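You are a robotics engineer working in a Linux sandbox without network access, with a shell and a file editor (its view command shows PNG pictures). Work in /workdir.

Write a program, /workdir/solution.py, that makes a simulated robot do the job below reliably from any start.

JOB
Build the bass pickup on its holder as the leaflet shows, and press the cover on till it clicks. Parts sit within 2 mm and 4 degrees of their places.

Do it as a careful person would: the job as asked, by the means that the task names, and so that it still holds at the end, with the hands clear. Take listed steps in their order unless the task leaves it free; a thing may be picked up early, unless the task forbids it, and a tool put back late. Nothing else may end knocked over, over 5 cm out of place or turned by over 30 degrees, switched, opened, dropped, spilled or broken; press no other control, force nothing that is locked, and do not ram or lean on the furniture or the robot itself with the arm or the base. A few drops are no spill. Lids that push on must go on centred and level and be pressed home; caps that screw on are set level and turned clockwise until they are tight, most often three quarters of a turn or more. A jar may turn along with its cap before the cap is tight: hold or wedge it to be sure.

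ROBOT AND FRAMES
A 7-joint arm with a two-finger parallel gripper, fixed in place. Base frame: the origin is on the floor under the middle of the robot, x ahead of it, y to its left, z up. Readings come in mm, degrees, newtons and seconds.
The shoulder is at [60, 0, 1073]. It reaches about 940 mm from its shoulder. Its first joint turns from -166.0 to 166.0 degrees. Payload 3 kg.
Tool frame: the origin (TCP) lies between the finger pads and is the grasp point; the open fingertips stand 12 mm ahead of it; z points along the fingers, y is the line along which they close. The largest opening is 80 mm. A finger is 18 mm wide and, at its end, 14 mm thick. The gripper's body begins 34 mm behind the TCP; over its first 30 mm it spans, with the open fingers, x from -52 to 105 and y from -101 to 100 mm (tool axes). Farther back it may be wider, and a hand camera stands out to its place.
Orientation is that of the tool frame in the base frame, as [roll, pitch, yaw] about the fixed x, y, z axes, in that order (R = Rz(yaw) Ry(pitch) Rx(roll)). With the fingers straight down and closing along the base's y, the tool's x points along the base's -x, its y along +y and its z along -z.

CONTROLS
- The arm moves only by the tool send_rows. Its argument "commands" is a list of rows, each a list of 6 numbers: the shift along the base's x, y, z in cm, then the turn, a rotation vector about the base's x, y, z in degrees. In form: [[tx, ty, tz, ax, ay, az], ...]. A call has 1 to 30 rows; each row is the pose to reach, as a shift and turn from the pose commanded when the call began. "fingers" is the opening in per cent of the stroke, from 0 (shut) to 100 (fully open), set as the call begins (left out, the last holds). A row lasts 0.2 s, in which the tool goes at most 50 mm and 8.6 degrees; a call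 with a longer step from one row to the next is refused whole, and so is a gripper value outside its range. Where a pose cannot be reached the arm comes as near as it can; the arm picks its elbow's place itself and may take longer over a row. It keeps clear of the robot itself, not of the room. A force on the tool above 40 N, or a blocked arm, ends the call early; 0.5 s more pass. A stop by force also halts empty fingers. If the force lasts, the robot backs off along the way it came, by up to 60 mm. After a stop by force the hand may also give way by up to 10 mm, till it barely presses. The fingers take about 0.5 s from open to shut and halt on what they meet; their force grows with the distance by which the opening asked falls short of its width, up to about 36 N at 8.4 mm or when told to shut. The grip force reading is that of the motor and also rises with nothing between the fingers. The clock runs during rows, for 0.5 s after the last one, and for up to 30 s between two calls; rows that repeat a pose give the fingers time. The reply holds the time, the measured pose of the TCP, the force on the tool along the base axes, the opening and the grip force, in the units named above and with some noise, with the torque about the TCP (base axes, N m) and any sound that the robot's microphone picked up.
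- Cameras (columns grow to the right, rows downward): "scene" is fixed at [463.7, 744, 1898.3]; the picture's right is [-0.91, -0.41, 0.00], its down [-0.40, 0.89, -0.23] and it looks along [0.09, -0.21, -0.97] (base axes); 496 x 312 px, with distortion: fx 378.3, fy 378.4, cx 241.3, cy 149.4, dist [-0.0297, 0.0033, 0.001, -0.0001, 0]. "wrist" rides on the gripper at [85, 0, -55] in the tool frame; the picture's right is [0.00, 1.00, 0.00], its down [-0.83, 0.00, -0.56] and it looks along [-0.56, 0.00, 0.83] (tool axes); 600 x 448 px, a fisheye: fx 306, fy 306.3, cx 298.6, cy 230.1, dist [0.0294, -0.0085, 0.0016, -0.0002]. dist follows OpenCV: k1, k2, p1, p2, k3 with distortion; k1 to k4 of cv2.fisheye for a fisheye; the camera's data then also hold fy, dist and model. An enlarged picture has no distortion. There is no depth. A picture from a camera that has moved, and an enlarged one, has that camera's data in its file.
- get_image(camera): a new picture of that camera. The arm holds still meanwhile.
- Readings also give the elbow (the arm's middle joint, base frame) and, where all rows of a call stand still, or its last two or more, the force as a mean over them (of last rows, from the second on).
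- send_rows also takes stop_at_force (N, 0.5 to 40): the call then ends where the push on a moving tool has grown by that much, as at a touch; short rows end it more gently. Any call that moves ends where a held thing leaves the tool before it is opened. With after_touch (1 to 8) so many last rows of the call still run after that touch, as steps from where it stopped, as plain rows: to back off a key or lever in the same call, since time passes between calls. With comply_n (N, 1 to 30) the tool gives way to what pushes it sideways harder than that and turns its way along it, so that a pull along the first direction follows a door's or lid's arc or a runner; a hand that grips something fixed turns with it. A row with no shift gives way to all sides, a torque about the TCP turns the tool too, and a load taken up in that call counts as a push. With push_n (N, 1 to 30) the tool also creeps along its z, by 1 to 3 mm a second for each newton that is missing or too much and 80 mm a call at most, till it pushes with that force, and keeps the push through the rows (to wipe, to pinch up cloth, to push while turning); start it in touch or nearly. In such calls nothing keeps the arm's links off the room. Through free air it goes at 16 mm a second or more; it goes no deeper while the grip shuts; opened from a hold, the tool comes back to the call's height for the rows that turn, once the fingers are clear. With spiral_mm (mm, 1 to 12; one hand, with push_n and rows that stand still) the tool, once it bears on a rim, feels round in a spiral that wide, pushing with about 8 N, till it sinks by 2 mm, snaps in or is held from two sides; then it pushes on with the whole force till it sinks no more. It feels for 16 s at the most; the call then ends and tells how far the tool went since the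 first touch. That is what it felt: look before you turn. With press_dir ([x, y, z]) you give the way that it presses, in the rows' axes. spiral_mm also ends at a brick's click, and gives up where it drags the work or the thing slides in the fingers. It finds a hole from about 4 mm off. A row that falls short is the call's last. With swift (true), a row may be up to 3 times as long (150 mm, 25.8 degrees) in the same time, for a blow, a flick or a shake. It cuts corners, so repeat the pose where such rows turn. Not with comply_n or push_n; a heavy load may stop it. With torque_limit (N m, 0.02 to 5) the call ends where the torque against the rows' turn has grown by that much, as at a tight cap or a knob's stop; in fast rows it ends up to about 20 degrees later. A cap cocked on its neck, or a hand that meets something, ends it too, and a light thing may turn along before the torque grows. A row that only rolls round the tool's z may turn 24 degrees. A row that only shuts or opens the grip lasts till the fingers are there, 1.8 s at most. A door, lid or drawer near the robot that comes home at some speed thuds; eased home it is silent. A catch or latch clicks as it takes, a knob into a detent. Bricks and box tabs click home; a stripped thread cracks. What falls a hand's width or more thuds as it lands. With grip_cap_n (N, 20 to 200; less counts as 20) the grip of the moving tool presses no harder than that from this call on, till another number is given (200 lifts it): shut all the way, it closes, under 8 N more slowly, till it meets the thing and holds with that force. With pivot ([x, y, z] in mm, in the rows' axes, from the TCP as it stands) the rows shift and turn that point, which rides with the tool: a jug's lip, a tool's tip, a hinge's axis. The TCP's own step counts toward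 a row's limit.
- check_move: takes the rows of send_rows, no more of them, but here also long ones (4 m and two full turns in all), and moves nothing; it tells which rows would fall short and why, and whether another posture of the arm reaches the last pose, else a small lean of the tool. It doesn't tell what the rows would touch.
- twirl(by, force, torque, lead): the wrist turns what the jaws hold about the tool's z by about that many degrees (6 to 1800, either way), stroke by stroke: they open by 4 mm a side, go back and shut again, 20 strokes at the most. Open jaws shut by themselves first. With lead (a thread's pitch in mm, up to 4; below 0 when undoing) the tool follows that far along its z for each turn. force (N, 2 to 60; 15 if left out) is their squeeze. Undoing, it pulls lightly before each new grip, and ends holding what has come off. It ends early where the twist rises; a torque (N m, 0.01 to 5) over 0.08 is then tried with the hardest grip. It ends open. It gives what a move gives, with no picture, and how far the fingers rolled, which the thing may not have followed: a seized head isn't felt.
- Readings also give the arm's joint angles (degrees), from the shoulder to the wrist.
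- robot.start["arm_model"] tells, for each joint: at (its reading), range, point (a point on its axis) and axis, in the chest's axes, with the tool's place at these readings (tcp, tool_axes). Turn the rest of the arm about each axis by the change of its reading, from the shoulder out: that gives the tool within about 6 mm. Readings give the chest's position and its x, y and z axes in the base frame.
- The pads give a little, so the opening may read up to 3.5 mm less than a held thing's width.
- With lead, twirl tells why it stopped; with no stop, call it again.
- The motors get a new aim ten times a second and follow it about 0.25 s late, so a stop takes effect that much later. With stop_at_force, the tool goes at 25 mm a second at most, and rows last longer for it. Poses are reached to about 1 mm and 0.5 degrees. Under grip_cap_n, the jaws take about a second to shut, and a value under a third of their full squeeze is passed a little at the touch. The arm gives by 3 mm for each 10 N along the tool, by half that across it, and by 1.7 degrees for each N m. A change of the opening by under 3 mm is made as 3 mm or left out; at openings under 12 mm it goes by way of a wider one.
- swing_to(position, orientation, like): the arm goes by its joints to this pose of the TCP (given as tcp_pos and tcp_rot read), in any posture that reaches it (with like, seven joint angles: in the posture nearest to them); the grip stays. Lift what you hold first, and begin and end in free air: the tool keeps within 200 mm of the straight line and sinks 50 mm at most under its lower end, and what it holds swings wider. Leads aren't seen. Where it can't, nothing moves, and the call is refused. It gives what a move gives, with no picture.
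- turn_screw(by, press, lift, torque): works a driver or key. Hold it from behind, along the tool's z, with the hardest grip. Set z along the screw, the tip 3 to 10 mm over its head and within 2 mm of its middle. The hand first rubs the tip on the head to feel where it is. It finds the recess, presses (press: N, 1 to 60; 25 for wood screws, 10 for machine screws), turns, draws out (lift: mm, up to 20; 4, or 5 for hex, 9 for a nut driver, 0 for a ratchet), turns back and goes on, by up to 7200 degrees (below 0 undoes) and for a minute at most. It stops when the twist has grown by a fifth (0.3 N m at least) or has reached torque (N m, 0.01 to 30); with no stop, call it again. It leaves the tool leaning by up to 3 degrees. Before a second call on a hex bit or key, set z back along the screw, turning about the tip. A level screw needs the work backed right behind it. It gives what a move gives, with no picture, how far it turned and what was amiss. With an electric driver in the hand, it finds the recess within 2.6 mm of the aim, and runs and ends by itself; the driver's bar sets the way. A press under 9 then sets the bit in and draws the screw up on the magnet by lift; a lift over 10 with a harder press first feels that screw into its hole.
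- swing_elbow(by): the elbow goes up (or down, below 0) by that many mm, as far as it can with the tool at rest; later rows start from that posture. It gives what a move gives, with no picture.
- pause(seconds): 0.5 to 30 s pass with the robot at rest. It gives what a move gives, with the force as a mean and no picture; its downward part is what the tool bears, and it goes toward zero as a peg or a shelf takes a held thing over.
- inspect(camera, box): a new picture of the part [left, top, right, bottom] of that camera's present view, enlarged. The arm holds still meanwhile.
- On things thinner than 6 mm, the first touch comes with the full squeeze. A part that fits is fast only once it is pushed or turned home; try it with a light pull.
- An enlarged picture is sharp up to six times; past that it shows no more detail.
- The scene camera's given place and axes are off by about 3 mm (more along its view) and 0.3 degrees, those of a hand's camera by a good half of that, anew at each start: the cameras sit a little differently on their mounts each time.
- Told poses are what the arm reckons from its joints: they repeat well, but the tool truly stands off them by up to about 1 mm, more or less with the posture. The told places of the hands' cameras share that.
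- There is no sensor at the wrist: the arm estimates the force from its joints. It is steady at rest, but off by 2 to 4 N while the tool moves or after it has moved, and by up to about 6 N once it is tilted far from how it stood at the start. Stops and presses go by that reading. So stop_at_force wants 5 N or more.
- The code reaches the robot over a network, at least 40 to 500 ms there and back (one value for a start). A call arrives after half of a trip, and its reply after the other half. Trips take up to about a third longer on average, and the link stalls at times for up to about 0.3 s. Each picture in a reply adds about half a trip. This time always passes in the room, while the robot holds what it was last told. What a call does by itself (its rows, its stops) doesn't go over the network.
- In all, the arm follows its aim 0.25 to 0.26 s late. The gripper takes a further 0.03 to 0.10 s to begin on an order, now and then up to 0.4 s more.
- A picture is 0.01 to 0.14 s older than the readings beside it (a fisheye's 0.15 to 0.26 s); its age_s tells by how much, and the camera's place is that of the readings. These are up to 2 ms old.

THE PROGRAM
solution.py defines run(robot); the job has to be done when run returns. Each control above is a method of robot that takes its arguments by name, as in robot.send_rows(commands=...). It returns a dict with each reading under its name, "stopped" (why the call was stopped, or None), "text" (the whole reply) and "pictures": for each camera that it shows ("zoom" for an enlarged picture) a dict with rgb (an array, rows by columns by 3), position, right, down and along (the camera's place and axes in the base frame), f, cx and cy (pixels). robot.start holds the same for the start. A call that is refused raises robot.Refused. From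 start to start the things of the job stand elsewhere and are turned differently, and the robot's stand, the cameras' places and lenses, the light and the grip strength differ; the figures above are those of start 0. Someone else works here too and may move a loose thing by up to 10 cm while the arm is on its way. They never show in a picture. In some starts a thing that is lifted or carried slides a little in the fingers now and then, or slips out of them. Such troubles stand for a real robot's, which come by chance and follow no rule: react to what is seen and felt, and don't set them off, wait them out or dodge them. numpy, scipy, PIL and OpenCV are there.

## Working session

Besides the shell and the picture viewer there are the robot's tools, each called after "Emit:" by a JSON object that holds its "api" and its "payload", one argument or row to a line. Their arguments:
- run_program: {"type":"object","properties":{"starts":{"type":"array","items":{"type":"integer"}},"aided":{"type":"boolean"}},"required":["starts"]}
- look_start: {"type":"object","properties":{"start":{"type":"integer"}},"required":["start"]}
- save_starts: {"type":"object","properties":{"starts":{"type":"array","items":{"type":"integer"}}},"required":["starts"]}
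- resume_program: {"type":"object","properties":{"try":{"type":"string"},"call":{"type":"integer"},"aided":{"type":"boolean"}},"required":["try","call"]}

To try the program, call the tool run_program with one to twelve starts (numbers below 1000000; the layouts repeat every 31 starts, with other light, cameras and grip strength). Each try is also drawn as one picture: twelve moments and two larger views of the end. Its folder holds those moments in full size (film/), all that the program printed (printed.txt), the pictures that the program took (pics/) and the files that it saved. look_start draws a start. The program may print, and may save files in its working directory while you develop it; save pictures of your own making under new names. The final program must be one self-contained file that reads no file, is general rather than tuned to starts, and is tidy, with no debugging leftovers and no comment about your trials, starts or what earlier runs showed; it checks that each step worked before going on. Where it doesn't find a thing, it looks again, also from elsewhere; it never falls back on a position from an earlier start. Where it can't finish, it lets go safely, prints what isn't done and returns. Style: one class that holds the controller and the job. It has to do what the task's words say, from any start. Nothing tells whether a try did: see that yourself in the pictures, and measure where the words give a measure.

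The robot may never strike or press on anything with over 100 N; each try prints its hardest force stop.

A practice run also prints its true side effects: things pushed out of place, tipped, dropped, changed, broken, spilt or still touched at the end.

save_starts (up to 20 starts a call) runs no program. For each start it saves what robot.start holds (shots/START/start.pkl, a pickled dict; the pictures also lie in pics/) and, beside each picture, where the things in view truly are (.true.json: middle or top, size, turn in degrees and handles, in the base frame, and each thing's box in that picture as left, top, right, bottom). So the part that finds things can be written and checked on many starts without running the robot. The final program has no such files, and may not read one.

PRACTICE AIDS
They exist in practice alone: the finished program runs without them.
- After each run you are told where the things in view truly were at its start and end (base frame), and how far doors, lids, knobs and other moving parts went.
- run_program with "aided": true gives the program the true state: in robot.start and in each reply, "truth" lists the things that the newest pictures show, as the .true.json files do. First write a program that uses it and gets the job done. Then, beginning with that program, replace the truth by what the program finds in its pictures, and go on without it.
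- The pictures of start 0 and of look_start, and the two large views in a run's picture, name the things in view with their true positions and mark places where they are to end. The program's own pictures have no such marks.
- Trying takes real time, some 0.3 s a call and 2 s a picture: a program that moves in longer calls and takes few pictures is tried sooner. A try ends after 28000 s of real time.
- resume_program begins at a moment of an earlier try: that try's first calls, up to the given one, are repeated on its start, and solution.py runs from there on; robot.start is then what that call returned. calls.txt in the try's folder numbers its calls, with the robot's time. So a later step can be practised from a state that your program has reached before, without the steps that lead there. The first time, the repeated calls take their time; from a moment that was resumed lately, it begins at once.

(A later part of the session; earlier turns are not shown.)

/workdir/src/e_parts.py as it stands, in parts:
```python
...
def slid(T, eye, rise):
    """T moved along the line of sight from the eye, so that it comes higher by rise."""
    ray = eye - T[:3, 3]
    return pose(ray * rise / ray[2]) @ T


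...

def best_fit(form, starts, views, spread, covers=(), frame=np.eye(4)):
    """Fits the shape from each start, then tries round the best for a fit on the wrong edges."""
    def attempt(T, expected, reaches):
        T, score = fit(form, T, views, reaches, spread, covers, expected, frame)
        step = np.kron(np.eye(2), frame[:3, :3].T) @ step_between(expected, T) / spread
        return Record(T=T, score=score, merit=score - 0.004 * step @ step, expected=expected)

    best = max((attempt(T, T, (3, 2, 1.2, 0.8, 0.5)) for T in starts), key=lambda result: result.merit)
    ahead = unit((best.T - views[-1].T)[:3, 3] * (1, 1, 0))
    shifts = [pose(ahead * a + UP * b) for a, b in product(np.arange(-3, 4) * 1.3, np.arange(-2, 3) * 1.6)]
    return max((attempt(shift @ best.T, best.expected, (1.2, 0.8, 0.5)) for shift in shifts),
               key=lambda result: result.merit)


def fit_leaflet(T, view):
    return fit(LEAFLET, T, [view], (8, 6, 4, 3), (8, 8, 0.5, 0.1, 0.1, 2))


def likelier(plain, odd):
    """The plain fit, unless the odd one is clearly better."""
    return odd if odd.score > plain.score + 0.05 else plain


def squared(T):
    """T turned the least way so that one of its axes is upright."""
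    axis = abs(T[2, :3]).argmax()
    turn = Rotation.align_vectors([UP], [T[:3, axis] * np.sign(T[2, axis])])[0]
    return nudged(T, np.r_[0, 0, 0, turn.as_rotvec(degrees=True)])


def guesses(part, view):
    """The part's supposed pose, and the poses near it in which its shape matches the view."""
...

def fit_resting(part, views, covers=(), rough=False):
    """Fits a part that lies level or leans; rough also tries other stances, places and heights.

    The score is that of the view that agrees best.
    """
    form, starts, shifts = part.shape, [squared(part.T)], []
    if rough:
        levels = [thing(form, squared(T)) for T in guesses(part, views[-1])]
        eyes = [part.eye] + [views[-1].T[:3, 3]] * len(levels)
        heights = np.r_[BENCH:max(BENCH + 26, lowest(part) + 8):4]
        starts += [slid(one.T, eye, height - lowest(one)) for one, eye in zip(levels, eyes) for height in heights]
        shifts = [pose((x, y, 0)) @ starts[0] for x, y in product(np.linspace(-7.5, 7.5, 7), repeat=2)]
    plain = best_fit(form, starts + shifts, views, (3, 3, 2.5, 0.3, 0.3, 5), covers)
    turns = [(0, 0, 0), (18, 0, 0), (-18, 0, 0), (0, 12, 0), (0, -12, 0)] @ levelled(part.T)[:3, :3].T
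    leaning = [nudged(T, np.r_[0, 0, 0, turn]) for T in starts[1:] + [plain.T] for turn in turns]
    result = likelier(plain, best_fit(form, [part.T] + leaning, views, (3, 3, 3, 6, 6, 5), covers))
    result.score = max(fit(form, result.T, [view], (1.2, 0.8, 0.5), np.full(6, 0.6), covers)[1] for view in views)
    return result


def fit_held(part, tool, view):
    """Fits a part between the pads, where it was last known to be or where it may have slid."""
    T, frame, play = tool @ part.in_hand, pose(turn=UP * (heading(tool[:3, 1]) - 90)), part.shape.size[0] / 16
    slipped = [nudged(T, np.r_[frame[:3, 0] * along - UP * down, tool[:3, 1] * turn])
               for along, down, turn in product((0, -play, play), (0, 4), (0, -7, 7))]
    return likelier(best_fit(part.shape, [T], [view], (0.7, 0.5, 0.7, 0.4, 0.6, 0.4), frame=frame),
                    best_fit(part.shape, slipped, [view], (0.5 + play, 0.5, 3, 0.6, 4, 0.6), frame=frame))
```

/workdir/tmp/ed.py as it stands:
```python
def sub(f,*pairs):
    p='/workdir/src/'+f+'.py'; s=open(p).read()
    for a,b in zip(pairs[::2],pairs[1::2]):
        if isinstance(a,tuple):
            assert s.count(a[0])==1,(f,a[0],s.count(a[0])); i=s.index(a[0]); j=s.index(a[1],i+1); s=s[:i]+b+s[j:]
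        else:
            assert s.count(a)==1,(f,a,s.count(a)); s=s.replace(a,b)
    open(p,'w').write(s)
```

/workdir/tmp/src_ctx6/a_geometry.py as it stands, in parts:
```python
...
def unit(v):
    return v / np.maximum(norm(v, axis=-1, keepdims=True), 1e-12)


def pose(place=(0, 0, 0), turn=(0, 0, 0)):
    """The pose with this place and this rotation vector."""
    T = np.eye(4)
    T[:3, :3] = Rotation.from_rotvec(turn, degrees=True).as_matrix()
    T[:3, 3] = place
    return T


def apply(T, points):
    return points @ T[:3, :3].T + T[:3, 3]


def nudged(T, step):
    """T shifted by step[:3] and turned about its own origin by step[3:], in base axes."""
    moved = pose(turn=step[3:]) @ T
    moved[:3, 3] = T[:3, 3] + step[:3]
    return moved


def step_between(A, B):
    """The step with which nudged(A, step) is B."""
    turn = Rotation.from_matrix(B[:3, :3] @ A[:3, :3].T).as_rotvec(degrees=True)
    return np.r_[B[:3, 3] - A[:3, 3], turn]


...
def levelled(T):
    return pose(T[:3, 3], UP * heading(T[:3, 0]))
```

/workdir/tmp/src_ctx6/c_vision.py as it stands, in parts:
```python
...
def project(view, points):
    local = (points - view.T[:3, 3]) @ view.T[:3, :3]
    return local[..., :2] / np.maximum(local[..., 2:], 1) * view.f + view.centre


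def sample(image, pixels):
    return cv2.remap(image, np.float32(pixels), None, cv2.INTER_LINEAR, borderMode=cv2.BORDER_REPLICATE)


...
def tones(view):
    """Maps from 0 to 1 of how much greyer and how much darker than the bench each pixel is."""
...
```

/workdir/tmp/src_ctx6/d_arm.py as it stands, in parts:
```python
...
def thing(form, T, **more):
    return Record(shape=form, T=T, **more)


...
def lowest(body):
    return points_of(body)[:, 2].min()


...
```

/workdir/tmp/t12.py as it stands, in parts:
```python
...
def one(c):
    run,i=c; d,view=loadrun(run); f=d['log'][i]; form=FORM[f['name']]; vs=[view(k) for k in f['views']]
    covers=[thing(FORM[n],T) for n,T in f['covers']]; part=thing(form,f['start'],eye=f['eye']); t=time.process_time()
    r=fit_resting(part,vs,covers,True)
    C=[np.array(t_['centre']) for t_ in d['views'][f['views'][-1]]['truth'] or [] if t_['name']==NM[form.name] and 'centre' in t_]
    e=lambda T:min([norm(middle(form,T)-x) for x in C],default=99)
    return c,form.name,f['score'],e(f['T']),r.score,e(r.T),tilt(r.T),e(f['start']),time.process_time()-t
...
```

```bash
cd /workdir/tmp; python - <<'E'
from ed import sub
sub('e_parts',('def best_fit(form','def fit_leaflet'),
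'''def best_fit(form, starts, views, spread, covers=(), frame=np.eye(4), weigh=lambda T: 1):
    """Fits the shape from each start, then tries round the best fits, which may lie on the wrong edges."""
    def attempt(T, expected, reaches):
        T, score = fit(form, T, views, reaches, spread, covers, expected, frame)
        step = np.kron(np.eye(2), frame[:3, :3].T) @ step_between(expected, T) / spread
        return Record(T=T, score=score, merit=score * weigh(T) - 0.004 * step @ step, expected=expected)

    results = sorted((attempt(T, T, (3, 2, 1.2, 0.8, 0.5)) for T in starts), key=lambda result: -result.merit)
    ahead = unit((results[0].T - views[-1].T)[:3, 3] * (1, 1, 0))
    shifts = [pose(ahead * a + UP * b) for a, b in product(np.arange(-3, 4) * 1.3, np.arange(-2, 3) * 1.6)]
    return max((attempt(shift @ best.T, best.expected, (1.2, 0.8, 0.5))
                for best in results[:1 + len(starts) // 30] for shift in shifts), key=lambda result: result.merit)


''',
('def fit_resting(part','def fit_held'),
'''def colour_test(form, views):
    """A function that marks down the poses at which a steel part would be the colour of wood."""
    greys, spine = [tones(view)[0] for view in views], np.linspace((-0.8, 0, 0.5), (0.8, 0, 0.5), 9) * form.size
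    return lambda T: min(1, 0.4 + max(sample(grey, project(view, apply(T, spine[None]))).mean()
                                      for grey, view in zip(greys, views)))


def fit_resting(part, views, covers=(), rough=False):
    """Fits a part that lies level or leans; rough also tries other stances, places and heights.

    The score is that of the view that agrees best.
    """
    form, starts, shifts = part.shape, [squared(part.T)], []
    weigh = colour_test(form, views) if rough and (form is MAGNET or form is POLE) else lambda T: 1
    if rough:
        levels = [thing(form, squared(T)) for T in guesses(part, views[-1])]
        eyes = [part.eye] + [views[-1].T[:3, 3]] * len(levels)
        heights = np.r_[BENCH:max(BENCH + 26, lowest(part) + 8):4]
        starts += [slid(one.T, eye, height - lowest(one)) for one, eye in zip(levels, eyes) for height in heights]
        shifts = [pose((x, y, 0)) @ starts[0] for x, y in product(np.linspace(-7.5, 7.5, 7), repeat=2)]
    plain = best_fit(form, starts + shifts, views, (3, 3, 2.5, 0.3, 0.3, 5), covers, weigh=weigh)
    turns = [(0, 0, 0), (18, 0, 0), (-18, 0, 0), (0, 10, 0), (0, -10, 0)] @ levelled(part.T)[:3, :3].T
    starts = [part.T] + [nudged(T, np.r_[0, 0, 0, turn]) for T in starts[1:] + [plain.T] for turn in turns]
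    leaning = best_fit(form, starts, views, (3, 3, 3, 6, 6, 5), covers, weigh=weigh)
    if rough:
        starts = [nudged(leaning.T, np.r_[UP * rise, turn / 2]) for rise in (0, -4, 4) for turn in turns]
        leaning = best_fit(form, starts, views, (3, 3, 3, 6, 6, 5), covers, weigh=weigh)
    result = likelier(plain, leaning)
    scores = [fit(form, result.T, [view], (1.2, 0.8, 0.5), np.full(6, 0.6), covers)[1] for view in views]
    return Record(T=result.T, score=max(scores) * weigh(result.T))


''',
"merit=score * weigh(T) - 0.004 * step @ step, expected=expected)","merit=score - 0.004 * step @ step, expected=expected)",
"        step = np.kron(np.eye(2), frame[:3, :3].T) @ step_between(expected, T) / spread\n","        score *= weigh(T)\n        step = np.kron(np.eye(2), frame[:3, :3].T) @ step_between(expected, T) / spread\n")
E
time python t12.py baseplate,magnet '029*' '028_start105' '028_start113' '028_start121' '028_start99' '024_start105'
```

```text
('029_start169', 7) magnet old 0.33 e8.7 new 0.70 e0.5 t23 start5 13s
('029_start173', 0) baseplate old 0.30 e3.1 new 0.62 e1.4 t15 start8 16s
('029_start173', 8) magnet old 0.50 e4.0 new 0.63 e1.0 t3 start2 12s
('028_start105', 7) magnet old 0.43 e26.0 new 0.70 e1.0 t20 start14 13s
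('024_start105', 11) magnet old 0.34 e14.1 new 0.71 e1.5 t21 start15 10s
('024_start105', 13) magnet old 0.36 e21.9 new 0.64 e1.0 t21 start6 10s
('024_start105', 15) magnet old 0.43 e129.1 new 0.32 e129.3 t26 start140 6s
('024_start105', 17) magnet old 0.52 e156.7 new 0.76 e159.6 t76 start162 13s
('024_start105', 20) magnet old 0.37 e116.8 new 0.46 e133.1 t27 start120 10s
('024_start105', 22) magnet old 0.22 e109.6 new 0.13 e109.6 t90 start103 12s
('024_start105', 24) magnet old 0.44 e152.5 new 0.53 e141.4 t0 start144 11s
('024_start105', 33) magnet old 0.87 e314.3 new 0.90 e314.9 t90 start308 8s
('024_start105', 35) magnet old 0.62 e159.9 new 0.77 e160.5 t88 start163 11s
('024_start105', 39) magnet old 0.42 e147.6 new 0.27 e148.9 t16 start157 8s
52 mean time 12.73557361094231
real	5m38.226s
user	11m3.149s
sys	0m2.094s
```

```bash
cd /workdir && ls && ls src tmp && wc -l src/*.py && cat src/a_geometry.py src/b_shapes.py
```

```text
pics
runs
shots
solution.py
src
start0
tmp
src:
a_geometry.py
b_shapes.py
c_vision.py
d_arm.py
e_parts.py
f_job.py

tmp:
__pycache__
a.png
b.png
ba.pkl
ba.py
c.png
cand.pkl
d.png
data.py
dev.py
ed.py
fing.py
fing2.py
fix.pkl
kin.py
leaf.py
leaf2.py
loose0.pkl
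loose1.pkl
loose10.pkl
loose11.pkl
loose12.pkl
loose14.pkl
loose15.pkl
loose16.pkl
loose17.pkl
loose18.pkl
loose19.pkl
loose2.pkl
loose20.pkl
loose21.pkl
loose22.pkl
loose23.pkl
loose24.pkl
loose25.pkl
loose26.pkl
loose27.pkl
loose28.pkl
loose29.pkl
loose3.pkl
loose30.pkl
loose4.pkl
loose5.pkl
loose6.pkl
loose7.pkl
loose8.pkl
loose9.pkl
m1.py
m_scene0.png
m_scene1.png
m_scene2.png
m_scene3.png
m_wrist0.png
m_wrist1.png
mk.py
mont.py
ortho.py
ov.py
poles.pkl
show.py
solution_wrap.py
src_ctx3
src_ctx4
src_ctx5
src_ctx6
st1.py
st2.py
sv.py
sv2.py
sv3.py
sv4.py
t1.py
t10.py
t11.py
t12.py
t13.py
t2.py
t3.py
t4.py
t5.py
t6.py
t7.py
t8.py
t9.py
t_far.py
t_fit.py
t_fix.py
t_off.py
t_parts.py
t_parts2.py
t_plan.py
truths.py
vis.py
wrap.py
   68 src/a_geometry.py
  165 src/b_shapes.py
  224 src/c_vision.py
  124 src/d_arm.py
  262 src/e_parts.py
  685 src/f_job.py
 1528 total
"""Builds a bass pickup on its holder: baseplate, magnet, coil, four pole pieces, cover.

Units are mm, degrees and newtons. A pose is a 4 x 4 matrix in the robot's base frame.
"""
import re
from contextlib import suppress
from functools import cache
from heapq import heappop, heappush
from itertools import chain, cycle, islice, product
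from types import SimpleNamespace as Record

import cv2
import numpy as np
from numpy.linalg import inv, norm
from scipy.spatial.transform import Rotation

BENCH = 900.0
AHEAD, LEFT, UP = np.eye(3)
SIDES = (1, -1)


# ---------------------------------------------------------------- geometry

def unit(v):
    return v / np.maximum(norm(v, axis=-1, keepdims=True), 1e-12)


def pose(place=(0, 0, 0), turn=(0, 0, 0)):
    """The pose with this place and this rotation vector."""
    T = np.eye(4)
    T[:3, :3] = Rotation.from_rotvec(turn, degrees=True).as_matrix()
    T[:3, 3] = place
    return T


def apply(T, points):
    return points @ T[:3, :3].T + T[:3, 3]


def nudged(T, step):
    """T shifted by step[:3] and turned about its own origin by step[3:], in base axes."""
    moved = pose(turn=step[3:]) @ T
    moved[:3, 3] = T[:3, 3] + step[:3]
    return moved


def step_between(A, B):
    """The step with which nudged(A, step) is B."""
    turn = Rotation.from_matrix(B[:3, :3] @ A[:3, :3].T).as_rotvec(degrees=True)
    return np.r_[B[:3, 3] - A[:3, 3], turn]


def raised(T, height):
    return pose(UP * height) @ T


def tilt(T):
    return np.degrees(np.arccos(np.clip(T[2, 2], -1, 1)))


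def heading(v):
    return np.degrees(np.arctan2(v[1], v[0]))


def levelled(T):
    return pose(T[:3, 3], UP * heading(T[:3, 0]))


# ---------------------------------------------------------------- shapes
# An edge is a row of sample points: place, direction, and the normals of its two faces.
# A shape has its origin in the middle of its underside and its length along x.

def line(a, b, normal, other_normal, step=2.0):
    a, b = np.array(a, float), np.array(b, float)
    count = max(2, round(norm(b - a) / step))
    places = a + (np.arange(count)[:, None] + 0.5) / count * (b - a)
    return np.c_[places, np.tile(np.r_[unit(b - a), normal, other_normal], (count, 1))]


def arc(centre, radius, up=1, out=1, span=(0, 360), step=1.5):
    first, last = np.radians(span)
    count = max(2, round((last - first) * radius / step))
    angles = first + (last - first) * (np.arange(count) + 0.5) / count
    spokes = np.c_[np.cos(angles), np.sin(angles), 0 * angles]
    return np.c_[centre + radius * spokes, np.cross(UP, spokes),
                 np.tile(UP * up, (count, 1)), spokes * out]


def rim(centre, hx, hy, radius=0.4, up=1, step=2.0):
    """The edge round a level rectangle with rounded corners."""
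    x, y, edges = hx - radius, hy - radius, []
    for s in SIDES:
        if x > 1:
            edges.append(line((-x, s * hy, 0), (x, s * hy, 0), UP * up, LEFT * s, step))
        if y > 1:
            edges.append(line((s * hx, -y, 0), (s * hx, y, 0), UP * up, AHEAD * s, step))
    if radius > 2:
        for k, corner in enumerate([(x, y, 0), (-x, y, 0), (-x, -y, 0), (x, -y, 0)]):
            edges.append(arc(corner, radius, up, span=(90 * k, 90 * k + 90), step=step))
    return np.vstack(edges) + np.r_[centre, np.zeros(9)]


def block(x, y, hx, hy, bottom, top):
    return x, y, (bottom + top) / 2, hx, hy, (top - bottom) / 2


def shape(name, edges, blocks, rods=(), **more):
    """Edges show in pictures, blocks fill the solid, rods (x, y, bottom, top, radius) are round."""
    edges, blocks = np.vstack(edges), np.array(blocks, float).reshape(-1, 6)
    return Record(name=name, edges=edges, middles=blocks[:, :3], halves=blocks[:, 3:], rods=rods,
                  size=abs(edges[:, :3]).max(0), **more)


def middle(form, T):
    return apply(T, UP * form.size[2] / 2)


def plate_shape():
    edges, blocks = [], [block(0, 0, 44.5, 16.5, 0, 2), block(0, 0, 56.5, 5, 0, 2)]
    for z, up in ((2, 1), (0, -1)):
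        body, ears = rim((0, 0, z), 46.4, 16.5, 6.5, up), rim((0, 0, z), 58, 6.5, 5.4, up)
        edges += [body[abs(body[:, 1]) > 7.3], ears[abs(ears[:, 0]) > 47.4]]
    for s in SIDES:
        edges += [arc((s * 52, 0, 2), 2.15, out=-1, step=0.8), arc((s * 39, 0, 16.2), 0.67, step=0.8)]
        blocks.append(block(s * 39, 0, 1.2, 1.2, 2, 15.5))
        for x, y, hx, hy in ((33.35, 0, 0.75, 4), (21.8, 7.7, 5, 0.75), (21.8, -7.7, 5, 0.75)):
            edges.append(rim((s * x, y, 6.1), hx, hy, step=1.2))
            blocks.append(block(s * x, y, hx, hy, 2, 5.8))
    return shape("baseplate", edges, blocks, [(s * 39, 0, 2, 13, 1.5) for s in SIDES])


def magnet_shape():
    edges = [rim((0, 0, 6), 32, 6.25), rim((0, 0, 0), 32, 6.25, up=-1)]
    edges += [line((32 * s, -6, z), (32 * s, 6, z), UP * up, AHEAD * s, 1) for s in SIDES for z, up in ((6, 1), (0, -1))]
    edges += [line((32 * s, 6.25 * t, 0), (32 * s, 6.25 * t, 6), AHEAD * s, LEFT * t, 1.5)
              for s, t in product(SIDES, SIDES)]
    return shape("magnet", edges, [block(0, 0, 32, 6.25, 0, 6)])


def coil_shape():
    edges = [rim((0, 0, z), 43, 12.5, 9.4, up) for z, up in ((13.5, 1), (12.6, -1), (0, -1))]
    edges += [arc((x, 0, 13.5), 5.05, out=-1) for x in POLE_PLACES]
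    edges += [arc((s * 39, 0, 13.5), 1.97, out=-1, step=1) for s in SIDES]
    blocks = [block(0, 0, hx, hy, 0, 13.8) for hx, hy in ((34, 12.5), (40, 9.5), (43, 4))]
    return shape("coil", edges, blocks)


def pole_shape():
    edges = []
    for up, end in ((1, 19.05), (-1, 0)):
        face, waist = arc((0, 0, end), 4.05, up, step=0.8), arc((0, 0, end - up * 1.1), 4.74, up, step=0.9)
        face[:, 9:] = 0.85 * face[:, 9:] + 0.53 * face[:, 6:9]
        waist[:, 6:9] = 0.85 * waist[:, 9:] + 0.53 * waist[:, 6:9]
        edges += [face, waist]
    blocks = [block(0, 0, hx, hy, 0, 19.05) for hx, hy in ((3.7, 2), (2, 3.7))]
    return shape("pole piece", edges, blocks, [(0, 0, 1.1, 18, 4.74)])


def cover_shape():
    edges = [rim((0, 0, 23.4), 45.4, 14.8, 5.95), rim((0, 0, 22.8), 46, 15.4, 6.55),
             rim((0, 0, 0), 46, 15.4, 6.55, up=-1)]
    edges += [arc((x, 0, 23.4), 5.2, out=-1) for x in POLE_PLACES]
    return shape("cover", edges, [block(0, 0, 41, 15.4, 0, 22.8), block(0, 0, 46, 10.5, 0, 22.8)])


def holder_shape():
    edges = [rim((0, 0, 21.3), 70, 36, 1.5, step=3), rim((0, 0, 0), 70, 36, 1.5, up=-1, step=3)]
    blocks = [block(0, 0, 70, 36, -20, 21.3)]
    for s, tab in zip(SIDES, CLAMP_TABS):
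        edges += [tab[abs(tab[:, 1]) > 37], arc((s * 52, 0, 29.7), 0.58, step=0.4)]
        blocks += [block(0, s * 47, 11.2, 11.2, -20, 3), block(0, s * 47, 3.5, 3.5, -20, 6),
                   block(s * 52, 0, 1.2, 1.2, 21, 29)]
    return shape("holder", edges, blocks, [(s * 52, 0, 22.5, 26, 1.6) for s in SIDES])


def board_shape():
    slabs = [(0, 45, 105, 9), (67, 36, 32, 17), (-5.5, 40, 5, 17), (-65.5, 40, 5, 17)]
    edges = [rim((0, y, top), hx, hy, step=3) for y, hx, hy, top in slabs]
    return shape("parts board", edges, [block(0, y, hx, hy, -20, top) for y, hx, hy, top in slabs])


def leaflet_shape():
    """A leaning sheet in its own plane, y up its face: border, grid and the darkest drawings."""
    edges = [rim((0, 155, 0), 210, 152, step=12), rim((151, 68.5, 0), 45, 23.5, step=6)]
    edges += [line((-202, y, 0), (202, y, 0), UP, UP, 16) for y in (143, 276)]
    edges += [line((x, 10, 0), (x, 276, 0), UP, UP, 16) for x in (-101, 0, 101)]
    for centre in ((-151.5, 208, 0), (50.5, 74, 0)):
        corners = np.add(centre, [(-45, 2, 0), (-21, 26, 0), (45, -1, 0), (21, -26, 0)])
        edges += [line(a, b, UP, UP, 6) for a, b in zip(corners, np.roll(corners, 1, 0))]
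    return shape("leaflet", edges, [block(0, 155, 211, 153, -8, 0), block(0, 100, 200, 100, -170, 0)])


def solid(name, blocks, step):
    """A shape made of blocks alone."""
    edges = []
    for row in blocks:
        centre, half = np.array(row[:3]), np.array(row[3:])
        for axis, s, t in product(range(3), SIDES, SIDES):
            ends = centre + half * np.roll([(-1, s, t), (1, s, t)], axis, 1)
            edges += [line(*ends, UP, UP, step), np.c_[ends, np.zeros((2, 9))]]
    return shape(name, edges, blocks)


@cache
def fingers_shape(opening, stroke=0):
    """Both fingers in the tool's frame, with the room they sweep in closing by stroke."""
    steps = ((8.8, -stroke / 2, 14.3, -6, 12), (10, 9, 20, -15, -6), (11, 11, 26, -37, -15))
    return solid("fingers", [block(0, s * (opening + inner + outer) / 2, hx, (outer - inner) / 2, back, front)
                             for s in SIDES for hx, inner, outer, back, front in steps], 4)


def pads_shape(opening):
    """The edges of the finger pads that the wrist camera sees."""
    ends = [((8.8, 9.27, -4.5), (8.8, 9.27, 7)), ((7, 8.25, -5.67), (-7, 8.25, -5.67)),
            ((6.56, 1, 11.2), (6.76, 9, 11.2)), ((-8.7, 0.7, -5.67), (-8.7, 7.5, -5.67)),
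            ((8.8, 0.7, -5.67), (8.8, 9, -5.67)), ((8.8, -0.15, -5), (8.8, -0.15, 0)),
            ((-8.7, -0.15, -5), (-8.7, -0.15, 0))]
    edges = [line(*(np.array(pair) + LEFT * opening / 2) * (1, s, 1), AHEAD, AHEAD, 0.6)
             for pair in ends for s in SIDES]
    return shape("pads", edges, [block(0, 0, 0, 0, 0, 0)])


POLE_PLACES = (-28.5, -9.5, 9.5, 28.5)
CLAMP_TABS = [rim((0, s * 47, 3), 11.2, 11.2) for s in SIDES]
PLATE, MAGNET, COIL, POLE, COVER = plate_shape(), magnet_shape(), coil_shape(), pole_shape(), cover_shape()
HOLDER, BOARD, LEAFLET = holder_shape(), board_shape(), leaflet_shape()
PALM = solid("palm", [block(0, 0, 21, 101, -46, -35), block(0, 0, 31, 103, -105, -46),
                      block(-27, 0, 27, 15, -85, -43)], 12)
CAMERA = solid("camera", [block(83, 0, 15, 14, -80, -51), block(103, 0, 5, 14, -80, -60),
                          block(55, 0, 30, 8, -100, -72)], 12)
LEAN = pose(turn=(60, 0, 0))
```

```bash
cd /workdir && cat src/c_vision.py
```

```text
# ---------------------------------------------------------------- vision

def make_view(rgb, T, f, centre, covers=()):
    """A pinhole picture; covers are things that hid parts of it."""
    opponent = np.float32([[0.33, 1.1, 0.55], [0.34, -1.1, 0.55], [0.33, 0, -1.1]])
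    image = cv2.GaussianBlur(np.float32(rgb) @ opponent, (0, 0), 0.7)
    return Record(rgb=rgb, image=image, T=T, f=f, centre=np.array(centre), covers=list(covers))


def camera_pose(picture):
    axes = np.transpose([picture["right"], picture["down"], picture["along"]])
    return pose(picture["position"], Rotation.from_matrix(axes).as_rotvec(degrees=True))


def project(view, points):
    local = (points - view.T[:3, 3]) @ view.T[:3, :3]
    return local[..., :2] / np.maximum(local[..., 2:], 1) * view.f + view.centre


def sample(image, pixels):
    return cv2.remap(image, np.float32(pixels), None, cv2.INTER_LINEAR, borderMode=cv2.BORDER_REPLICATE)


def inside(view, pixels, margin):
    return ((pixels > margin) & (pixels < np.array(view.rgb.shape[1::-1]) - 1 - margin)).all(-1)


def hidden(points, eye, form, shrink):
    """Which points the shape's blocks hide from the eye, all in the shape's frame."""
    rays = (eye - points + 1e-9)[:, None]
    mid = (form.middles - points[:, None]) / rays
    half = np.maximum(form.halves - shrink, 0) / abs(rays)
    enter, leave = (mid - half).max(2), (mid + half).min(2)
    return ((enter < leave) & (leave > 0) & (enter < 1)).any(1)


def unhidden(view, points, covers=()):
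    seen = inside(view, project(view, points), 4)
    for cover in [*view.covers, *covers]:
        back = inv(cover.T)
        seen[seen] = ~hidden(apply(back, points[seen]), apply(back, view.T[:3, 3]), cover.shape, -0.5)
    return seen


def edges_facing(form, T, eye):
    """Places and directions of the edge points that the shape at T shows to the eye."""
    eye, edges = apply(inv(T), eye), [form.edges]
    for x, y, bottom, top, radius in form.rods:
        front = unit((eye - (x, y, 0)) * (1, 1, 0))
        for side in np.outer(SIDES, np.cross(UP, front) * radius):
            edges.append(line(side + (x, y, bottom), side + (x, y, top), front, front, 1.2))
    places, along, normal, other = np.hsplit(np.vstack(edges), 4)
    rays = unit(eye - places)
    facing = np.sort([(normal * rays).sum(1), (other * rays).sum(1)], 0)
    blunt = abs((normal * other).sum(1) - 0.8) < 0.15
    shown = np.where(blunt, facing[0] * facing[1] < 0, facing[1] > 0.08)
    shown &= (abs((along * rays).sum(1)) < 0.97) & ~hidden(places + rays * 0.3, eye, form, 0.35)
    return apply(T, places[shown]), along[shown] @ T[:3, :3].T


def outline(form, T, view, covers=()):
    """Places and directions of the edge points that show in the view, and how many face it."""
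    places, along = edges_facing(form, T, view.T[:3, 3])
    seen = unhidden(view, places, covers)
    return places[seen], along[seen], len(places)


def edges_near(view, places, along, reach):
    """For each edge point: the direction across it, offsets of picture edges, their strength, px/mm."""
    pixels = project(view, places)
    tangent = unit(project(view, places + along * 0.1) - pixels)
    across = unit(np.cross(along, places - view.T[:3, 3]))
    normal = tangent[:, ::-1] * (1, -1)
    scale = ((project(view, places + across * 0.1) - pixels) * normal).sum(1) * 10
    normal, scale = normal * np.sign(scale)[:, None], abs(scale)
    span = max(reach * np.median(scale), 2)
    step = max(0.5, span / 12)
    steps = np.arange(-np.ceil(span / step) - 2, np.ceil(span / step) + 3) * step
    taps = np.arange(-2, 3) * np.clip(np.median(scale) * 0.3, 0.7, 2)
    probes = pixels[:, None] + normal[:, None] * steps[:, None]
    profile = np.mean([sample(view.image, probes + tangent[:, None] * tap) for tap in taps], 0)
    slope = norm(profile[:, 2:] - profile[:, :-2], axis=2) / (2 * step)
    before, peak, after = slope[:, :-2], slope[:, 1:-1], slope[:, 2:]
    shift = np.clip(0.5 * (before - after) / np.minimum(before - 2 * peak + after, -1e-6), -0.5, 0.5)
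    strength = np.where((peak >= before) & (peak > after), peak ** 2 / (peak ** 2 + 9), 0)
    return across, (steps[2:-2] + step * shift) / scale[:, None], strength, scale


def fit(form, T, views, reaches, spread, covers=(), expected=None, frame=np.eye(4)):
    """Fits the shape's edges to the views. Returns the pose and the share of edges that agree.

    reaches: how far from the edges each round searches; spread: how far the pose may
    lie from the expected one, as shifts and turns along the frame's axes.
    """
    expected = T if expected is None else expected
    axes = np.kron(np.eye(2), frame[:3, :3]) / spread
    stiffness = axes @ axes.T
    for reach in reaches:
        found, facing = [], 0
        for view in views:
            places, along, count = outline(form, T, view, covers)
            facing += count
            if len(places) > 5:
                across, offsets, strength, scale = edges_near(view, places, along, reach)
                levers = np.c_[across, np.radians(np.cross(places - T[:3, 3], across))]
                found.append((levers, offsets, strength, scale))
        if not found:
            return T, 0.0
        step, pull = np.zeros(6), stiffness @ step_between(T, expected)
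        for softness in (0.6, 0.45, 0.3, 0.25):
            matrix, vector, agreement = stiffness, pull, []
            for levers, offsets, strength, scale in found:
                width = np.maximum(reach * softness, 0.6 / scale)
                weights = strength / (1 + ((offsets - (levers @ step)[:, None]) / width[:, None]) ** 2) ** 2
                best = np.arange(len(weights)), weights.argmax(1)
                agreement.append(weights[best])
                weighted = levers.T * (0.1 * weights[best] / width ** 2)
                matrix, vector = matrix + weighted @ levers, vector + weighted @ offsets[best]
            step = np.linalg.solve(matrix, vector)
        T = nudged(T, step)
    agreement = np.concatenate(agreement)
    return T, float(agreement.sum() / max(len(agreement), 0.3 * facing))


def bird_view(views, frame, half_x, half_y, grain):
    """Joins views from one place, the widest first, into one that looks straight down on frame."""
    xs, ys = np.arange(-half_x, half_x, grain), np.arange(half_y, -half_y, -grain)
    ground = apply(frame, np.dstack([*np.meshgrid(xs, ys), np.zeros((len(ys), len(xs)))]))
    picture = None
    for view in views:
        pixels = project(view, ground)
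        tile = sample(np.float32(view.rgb), pixels)
        border = np.minimum(pixels, np.array(view.rgb.shape[1::-1]) - 1 - pixels).min(2)
        if picture is None:
            picture = tile
        elif (border > 0).any():
            gain = np.median(((picture[..., 2] + 1) / (tile[..., 2] + 1))[border > 0])
            blend = np.float32(np.clip(border / 12, 0, 1))[..., None]
            picture += blend * (tile * gain - picture)
    eye = apply(inv(frame), views[0].T[:3, 3])
    centre = (eye[0] + half_x) / grain, (half_y - eye[1]) / grain
    return make_view(picture, frame @ pose(eye, (180, 0, 0)), eye[2] / grain, centre, views[0].covers)


def edge_field(view, blur):
    """Edge density, whatever the contrast, as cosine and sine of twice the edges' angle."""
    dx, dy = (cv2.Sobel(view.image, -1, *order, scale=1 / 8) for order in ((1, 0), (0, 1)))
    xx, yy, xy = (dx * dx).sum(2), (dy * dy).sum(2), (dx * dy).sum(2)
    level = cv2.GaussianBlur(xx + yy, (0, 0), 2) + 6
    field = np.dstack([yy - xx, -2 * xy]) / level[..., None]
    return cv2.GaussianBlur(field, (0, 0), blur) * blur / 2


def propose(form, stance, view, grain, turns, count):
    """Where in a bird view the shape, posed as stance over the bench, matches best."""
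    height = view.T[2, 3] - BENCH
    stride = grain * view.f / height
    field = edge_field(view, 0.8 * stride)
    rows, columns = (np.array(field.shape[:2]) / stride).astype(int)
    places, along = edges_facing(form, stance, UP * 1e4)
    places, along = (a[::max(1, len(a) // 80)] for a in (places, along))
    pad = int(norm(places[:, :2], axis=1).max() / grain) + 2
    grid = np.dstack(np.meshgrid(np.arange(-pad, columns + pad), np.arange(-pad, rows + pad))) * stride
    levels, bins = np.round(places[:, 2] / 2) * 2, np.radians(np.arange(16) * 22.5)
    layers = {}
    for z in set(levels):
        pixels = view.centre + (grid - view.centre) * height / (height - z)
        layer = cv2.remap(field, np.float32(pixels), None, cv2.INTER_LINEAR)
        layers[z] = [np.clip(layer @ np.float32([np.cos(a), np.sin(a)]), -0.2, 0.6) for a in bins]
    best, best_turn = np.full((rows, columns), -1e3, np.float32), np.zeros((rows, columns))
    for turn in turns:
        to_picture = view.T[:3, :2].T @ pose(turn=UP * turn)[:3, :3]
        shifts = np.round(places[:, :2] @ to_picture[:, :2].T / grain).astype(int) + pad
        kinds = np.round(heading(to_picture @ along.T) / 11.25).astype(int) % 16
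        score = np.zeros_like(best)
        for (u, v), kind, z in zip(shifts, kinds, levels):
            score += layers[z][kind][v:v + rows, u:u + columns]
        best_turn[score > best] = turn
        best = np.maximum(best, score)
    found = []
    for _ in range(count):
        v, u = np.unravel_index(best.argmax(), best.shape)
        place = apply(view.T, np.r_[(np.array([u, v]) * stride - view.centre) / view.f, 1] * height)
        found.append((pose(place, UP * best_turn[v, u]) @ stance, best[v, u] / len(places)))
        cv2.circle(best, (int(u), int(v)), max(4, pad // 4), -1e3, -1)
    return found


def match(form, poses, view, blur):
    """How well the edges of a flat shape match the view at each of many poses."""
    field, scores = edge_field(view, blur), []
    for some in np.array_split(np.float32(poses), len(poses) // 2000 + 1):
        turned = some[:, :3, :3].transpose(0, 2, 1)
        places = form.edges[:, :3] @ turned + some[:, None, :3, 3]
        pixels = project(view, places)
        x, y = unit(project(view, places + form.edges[:, 3:6] @ turned) - pixels).transpose(2, 0, 1)
        c, s = sample(field, pixels).transpose(2, 0, 1)
        agreement = np.clip(c * (x * x - y * y) + s * 2 * x * y, -0.2, 0.6)
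        scores.append((agreement * inside(view, pixels, 2)).mean(1))
    return np.concatenate(scores)


def tones(view):
    """Maps from 0 to 1 of how much greyer and how much darker than the bench each pixel is."""
    colour = np.log(cv2.GaussianBlur(np.float32(view.rgb), (0, 0), 1.2) + 8)
    bright = colour[::4, ::4][colour[::4, ::4].mean(2) > np.median(colour[::4, ::4].mean(2))]
    colour -= np.median(bright, 0)
    grey = np.clip((colour[..., 2] - colour[..., 0]) / 0.14, 0, 1)
    return grey, np.clip((-colour.mean(2) - 0.4) / 0.3, 0, 1)


def pixel_hull(view, points):
    return cv2.convexHull(np.int32(project(view, points)))


def contrast(form, T, view, tone):
    """How much more of the tone lies just within the shape's outline than round it."""
    places, along = edges_facing(form, T, T[:3, 3] + UP * 1e4)
    out = unit(np.cross(UP, along))
    out *= np.sign(((places - middle(form, T)) * out).sum(1))[:, None]
    within, around = sample(tone, project(view, np.array([places - 2.5 * out, places + 6 * out])))
    return within.mean() - around.mean()
```

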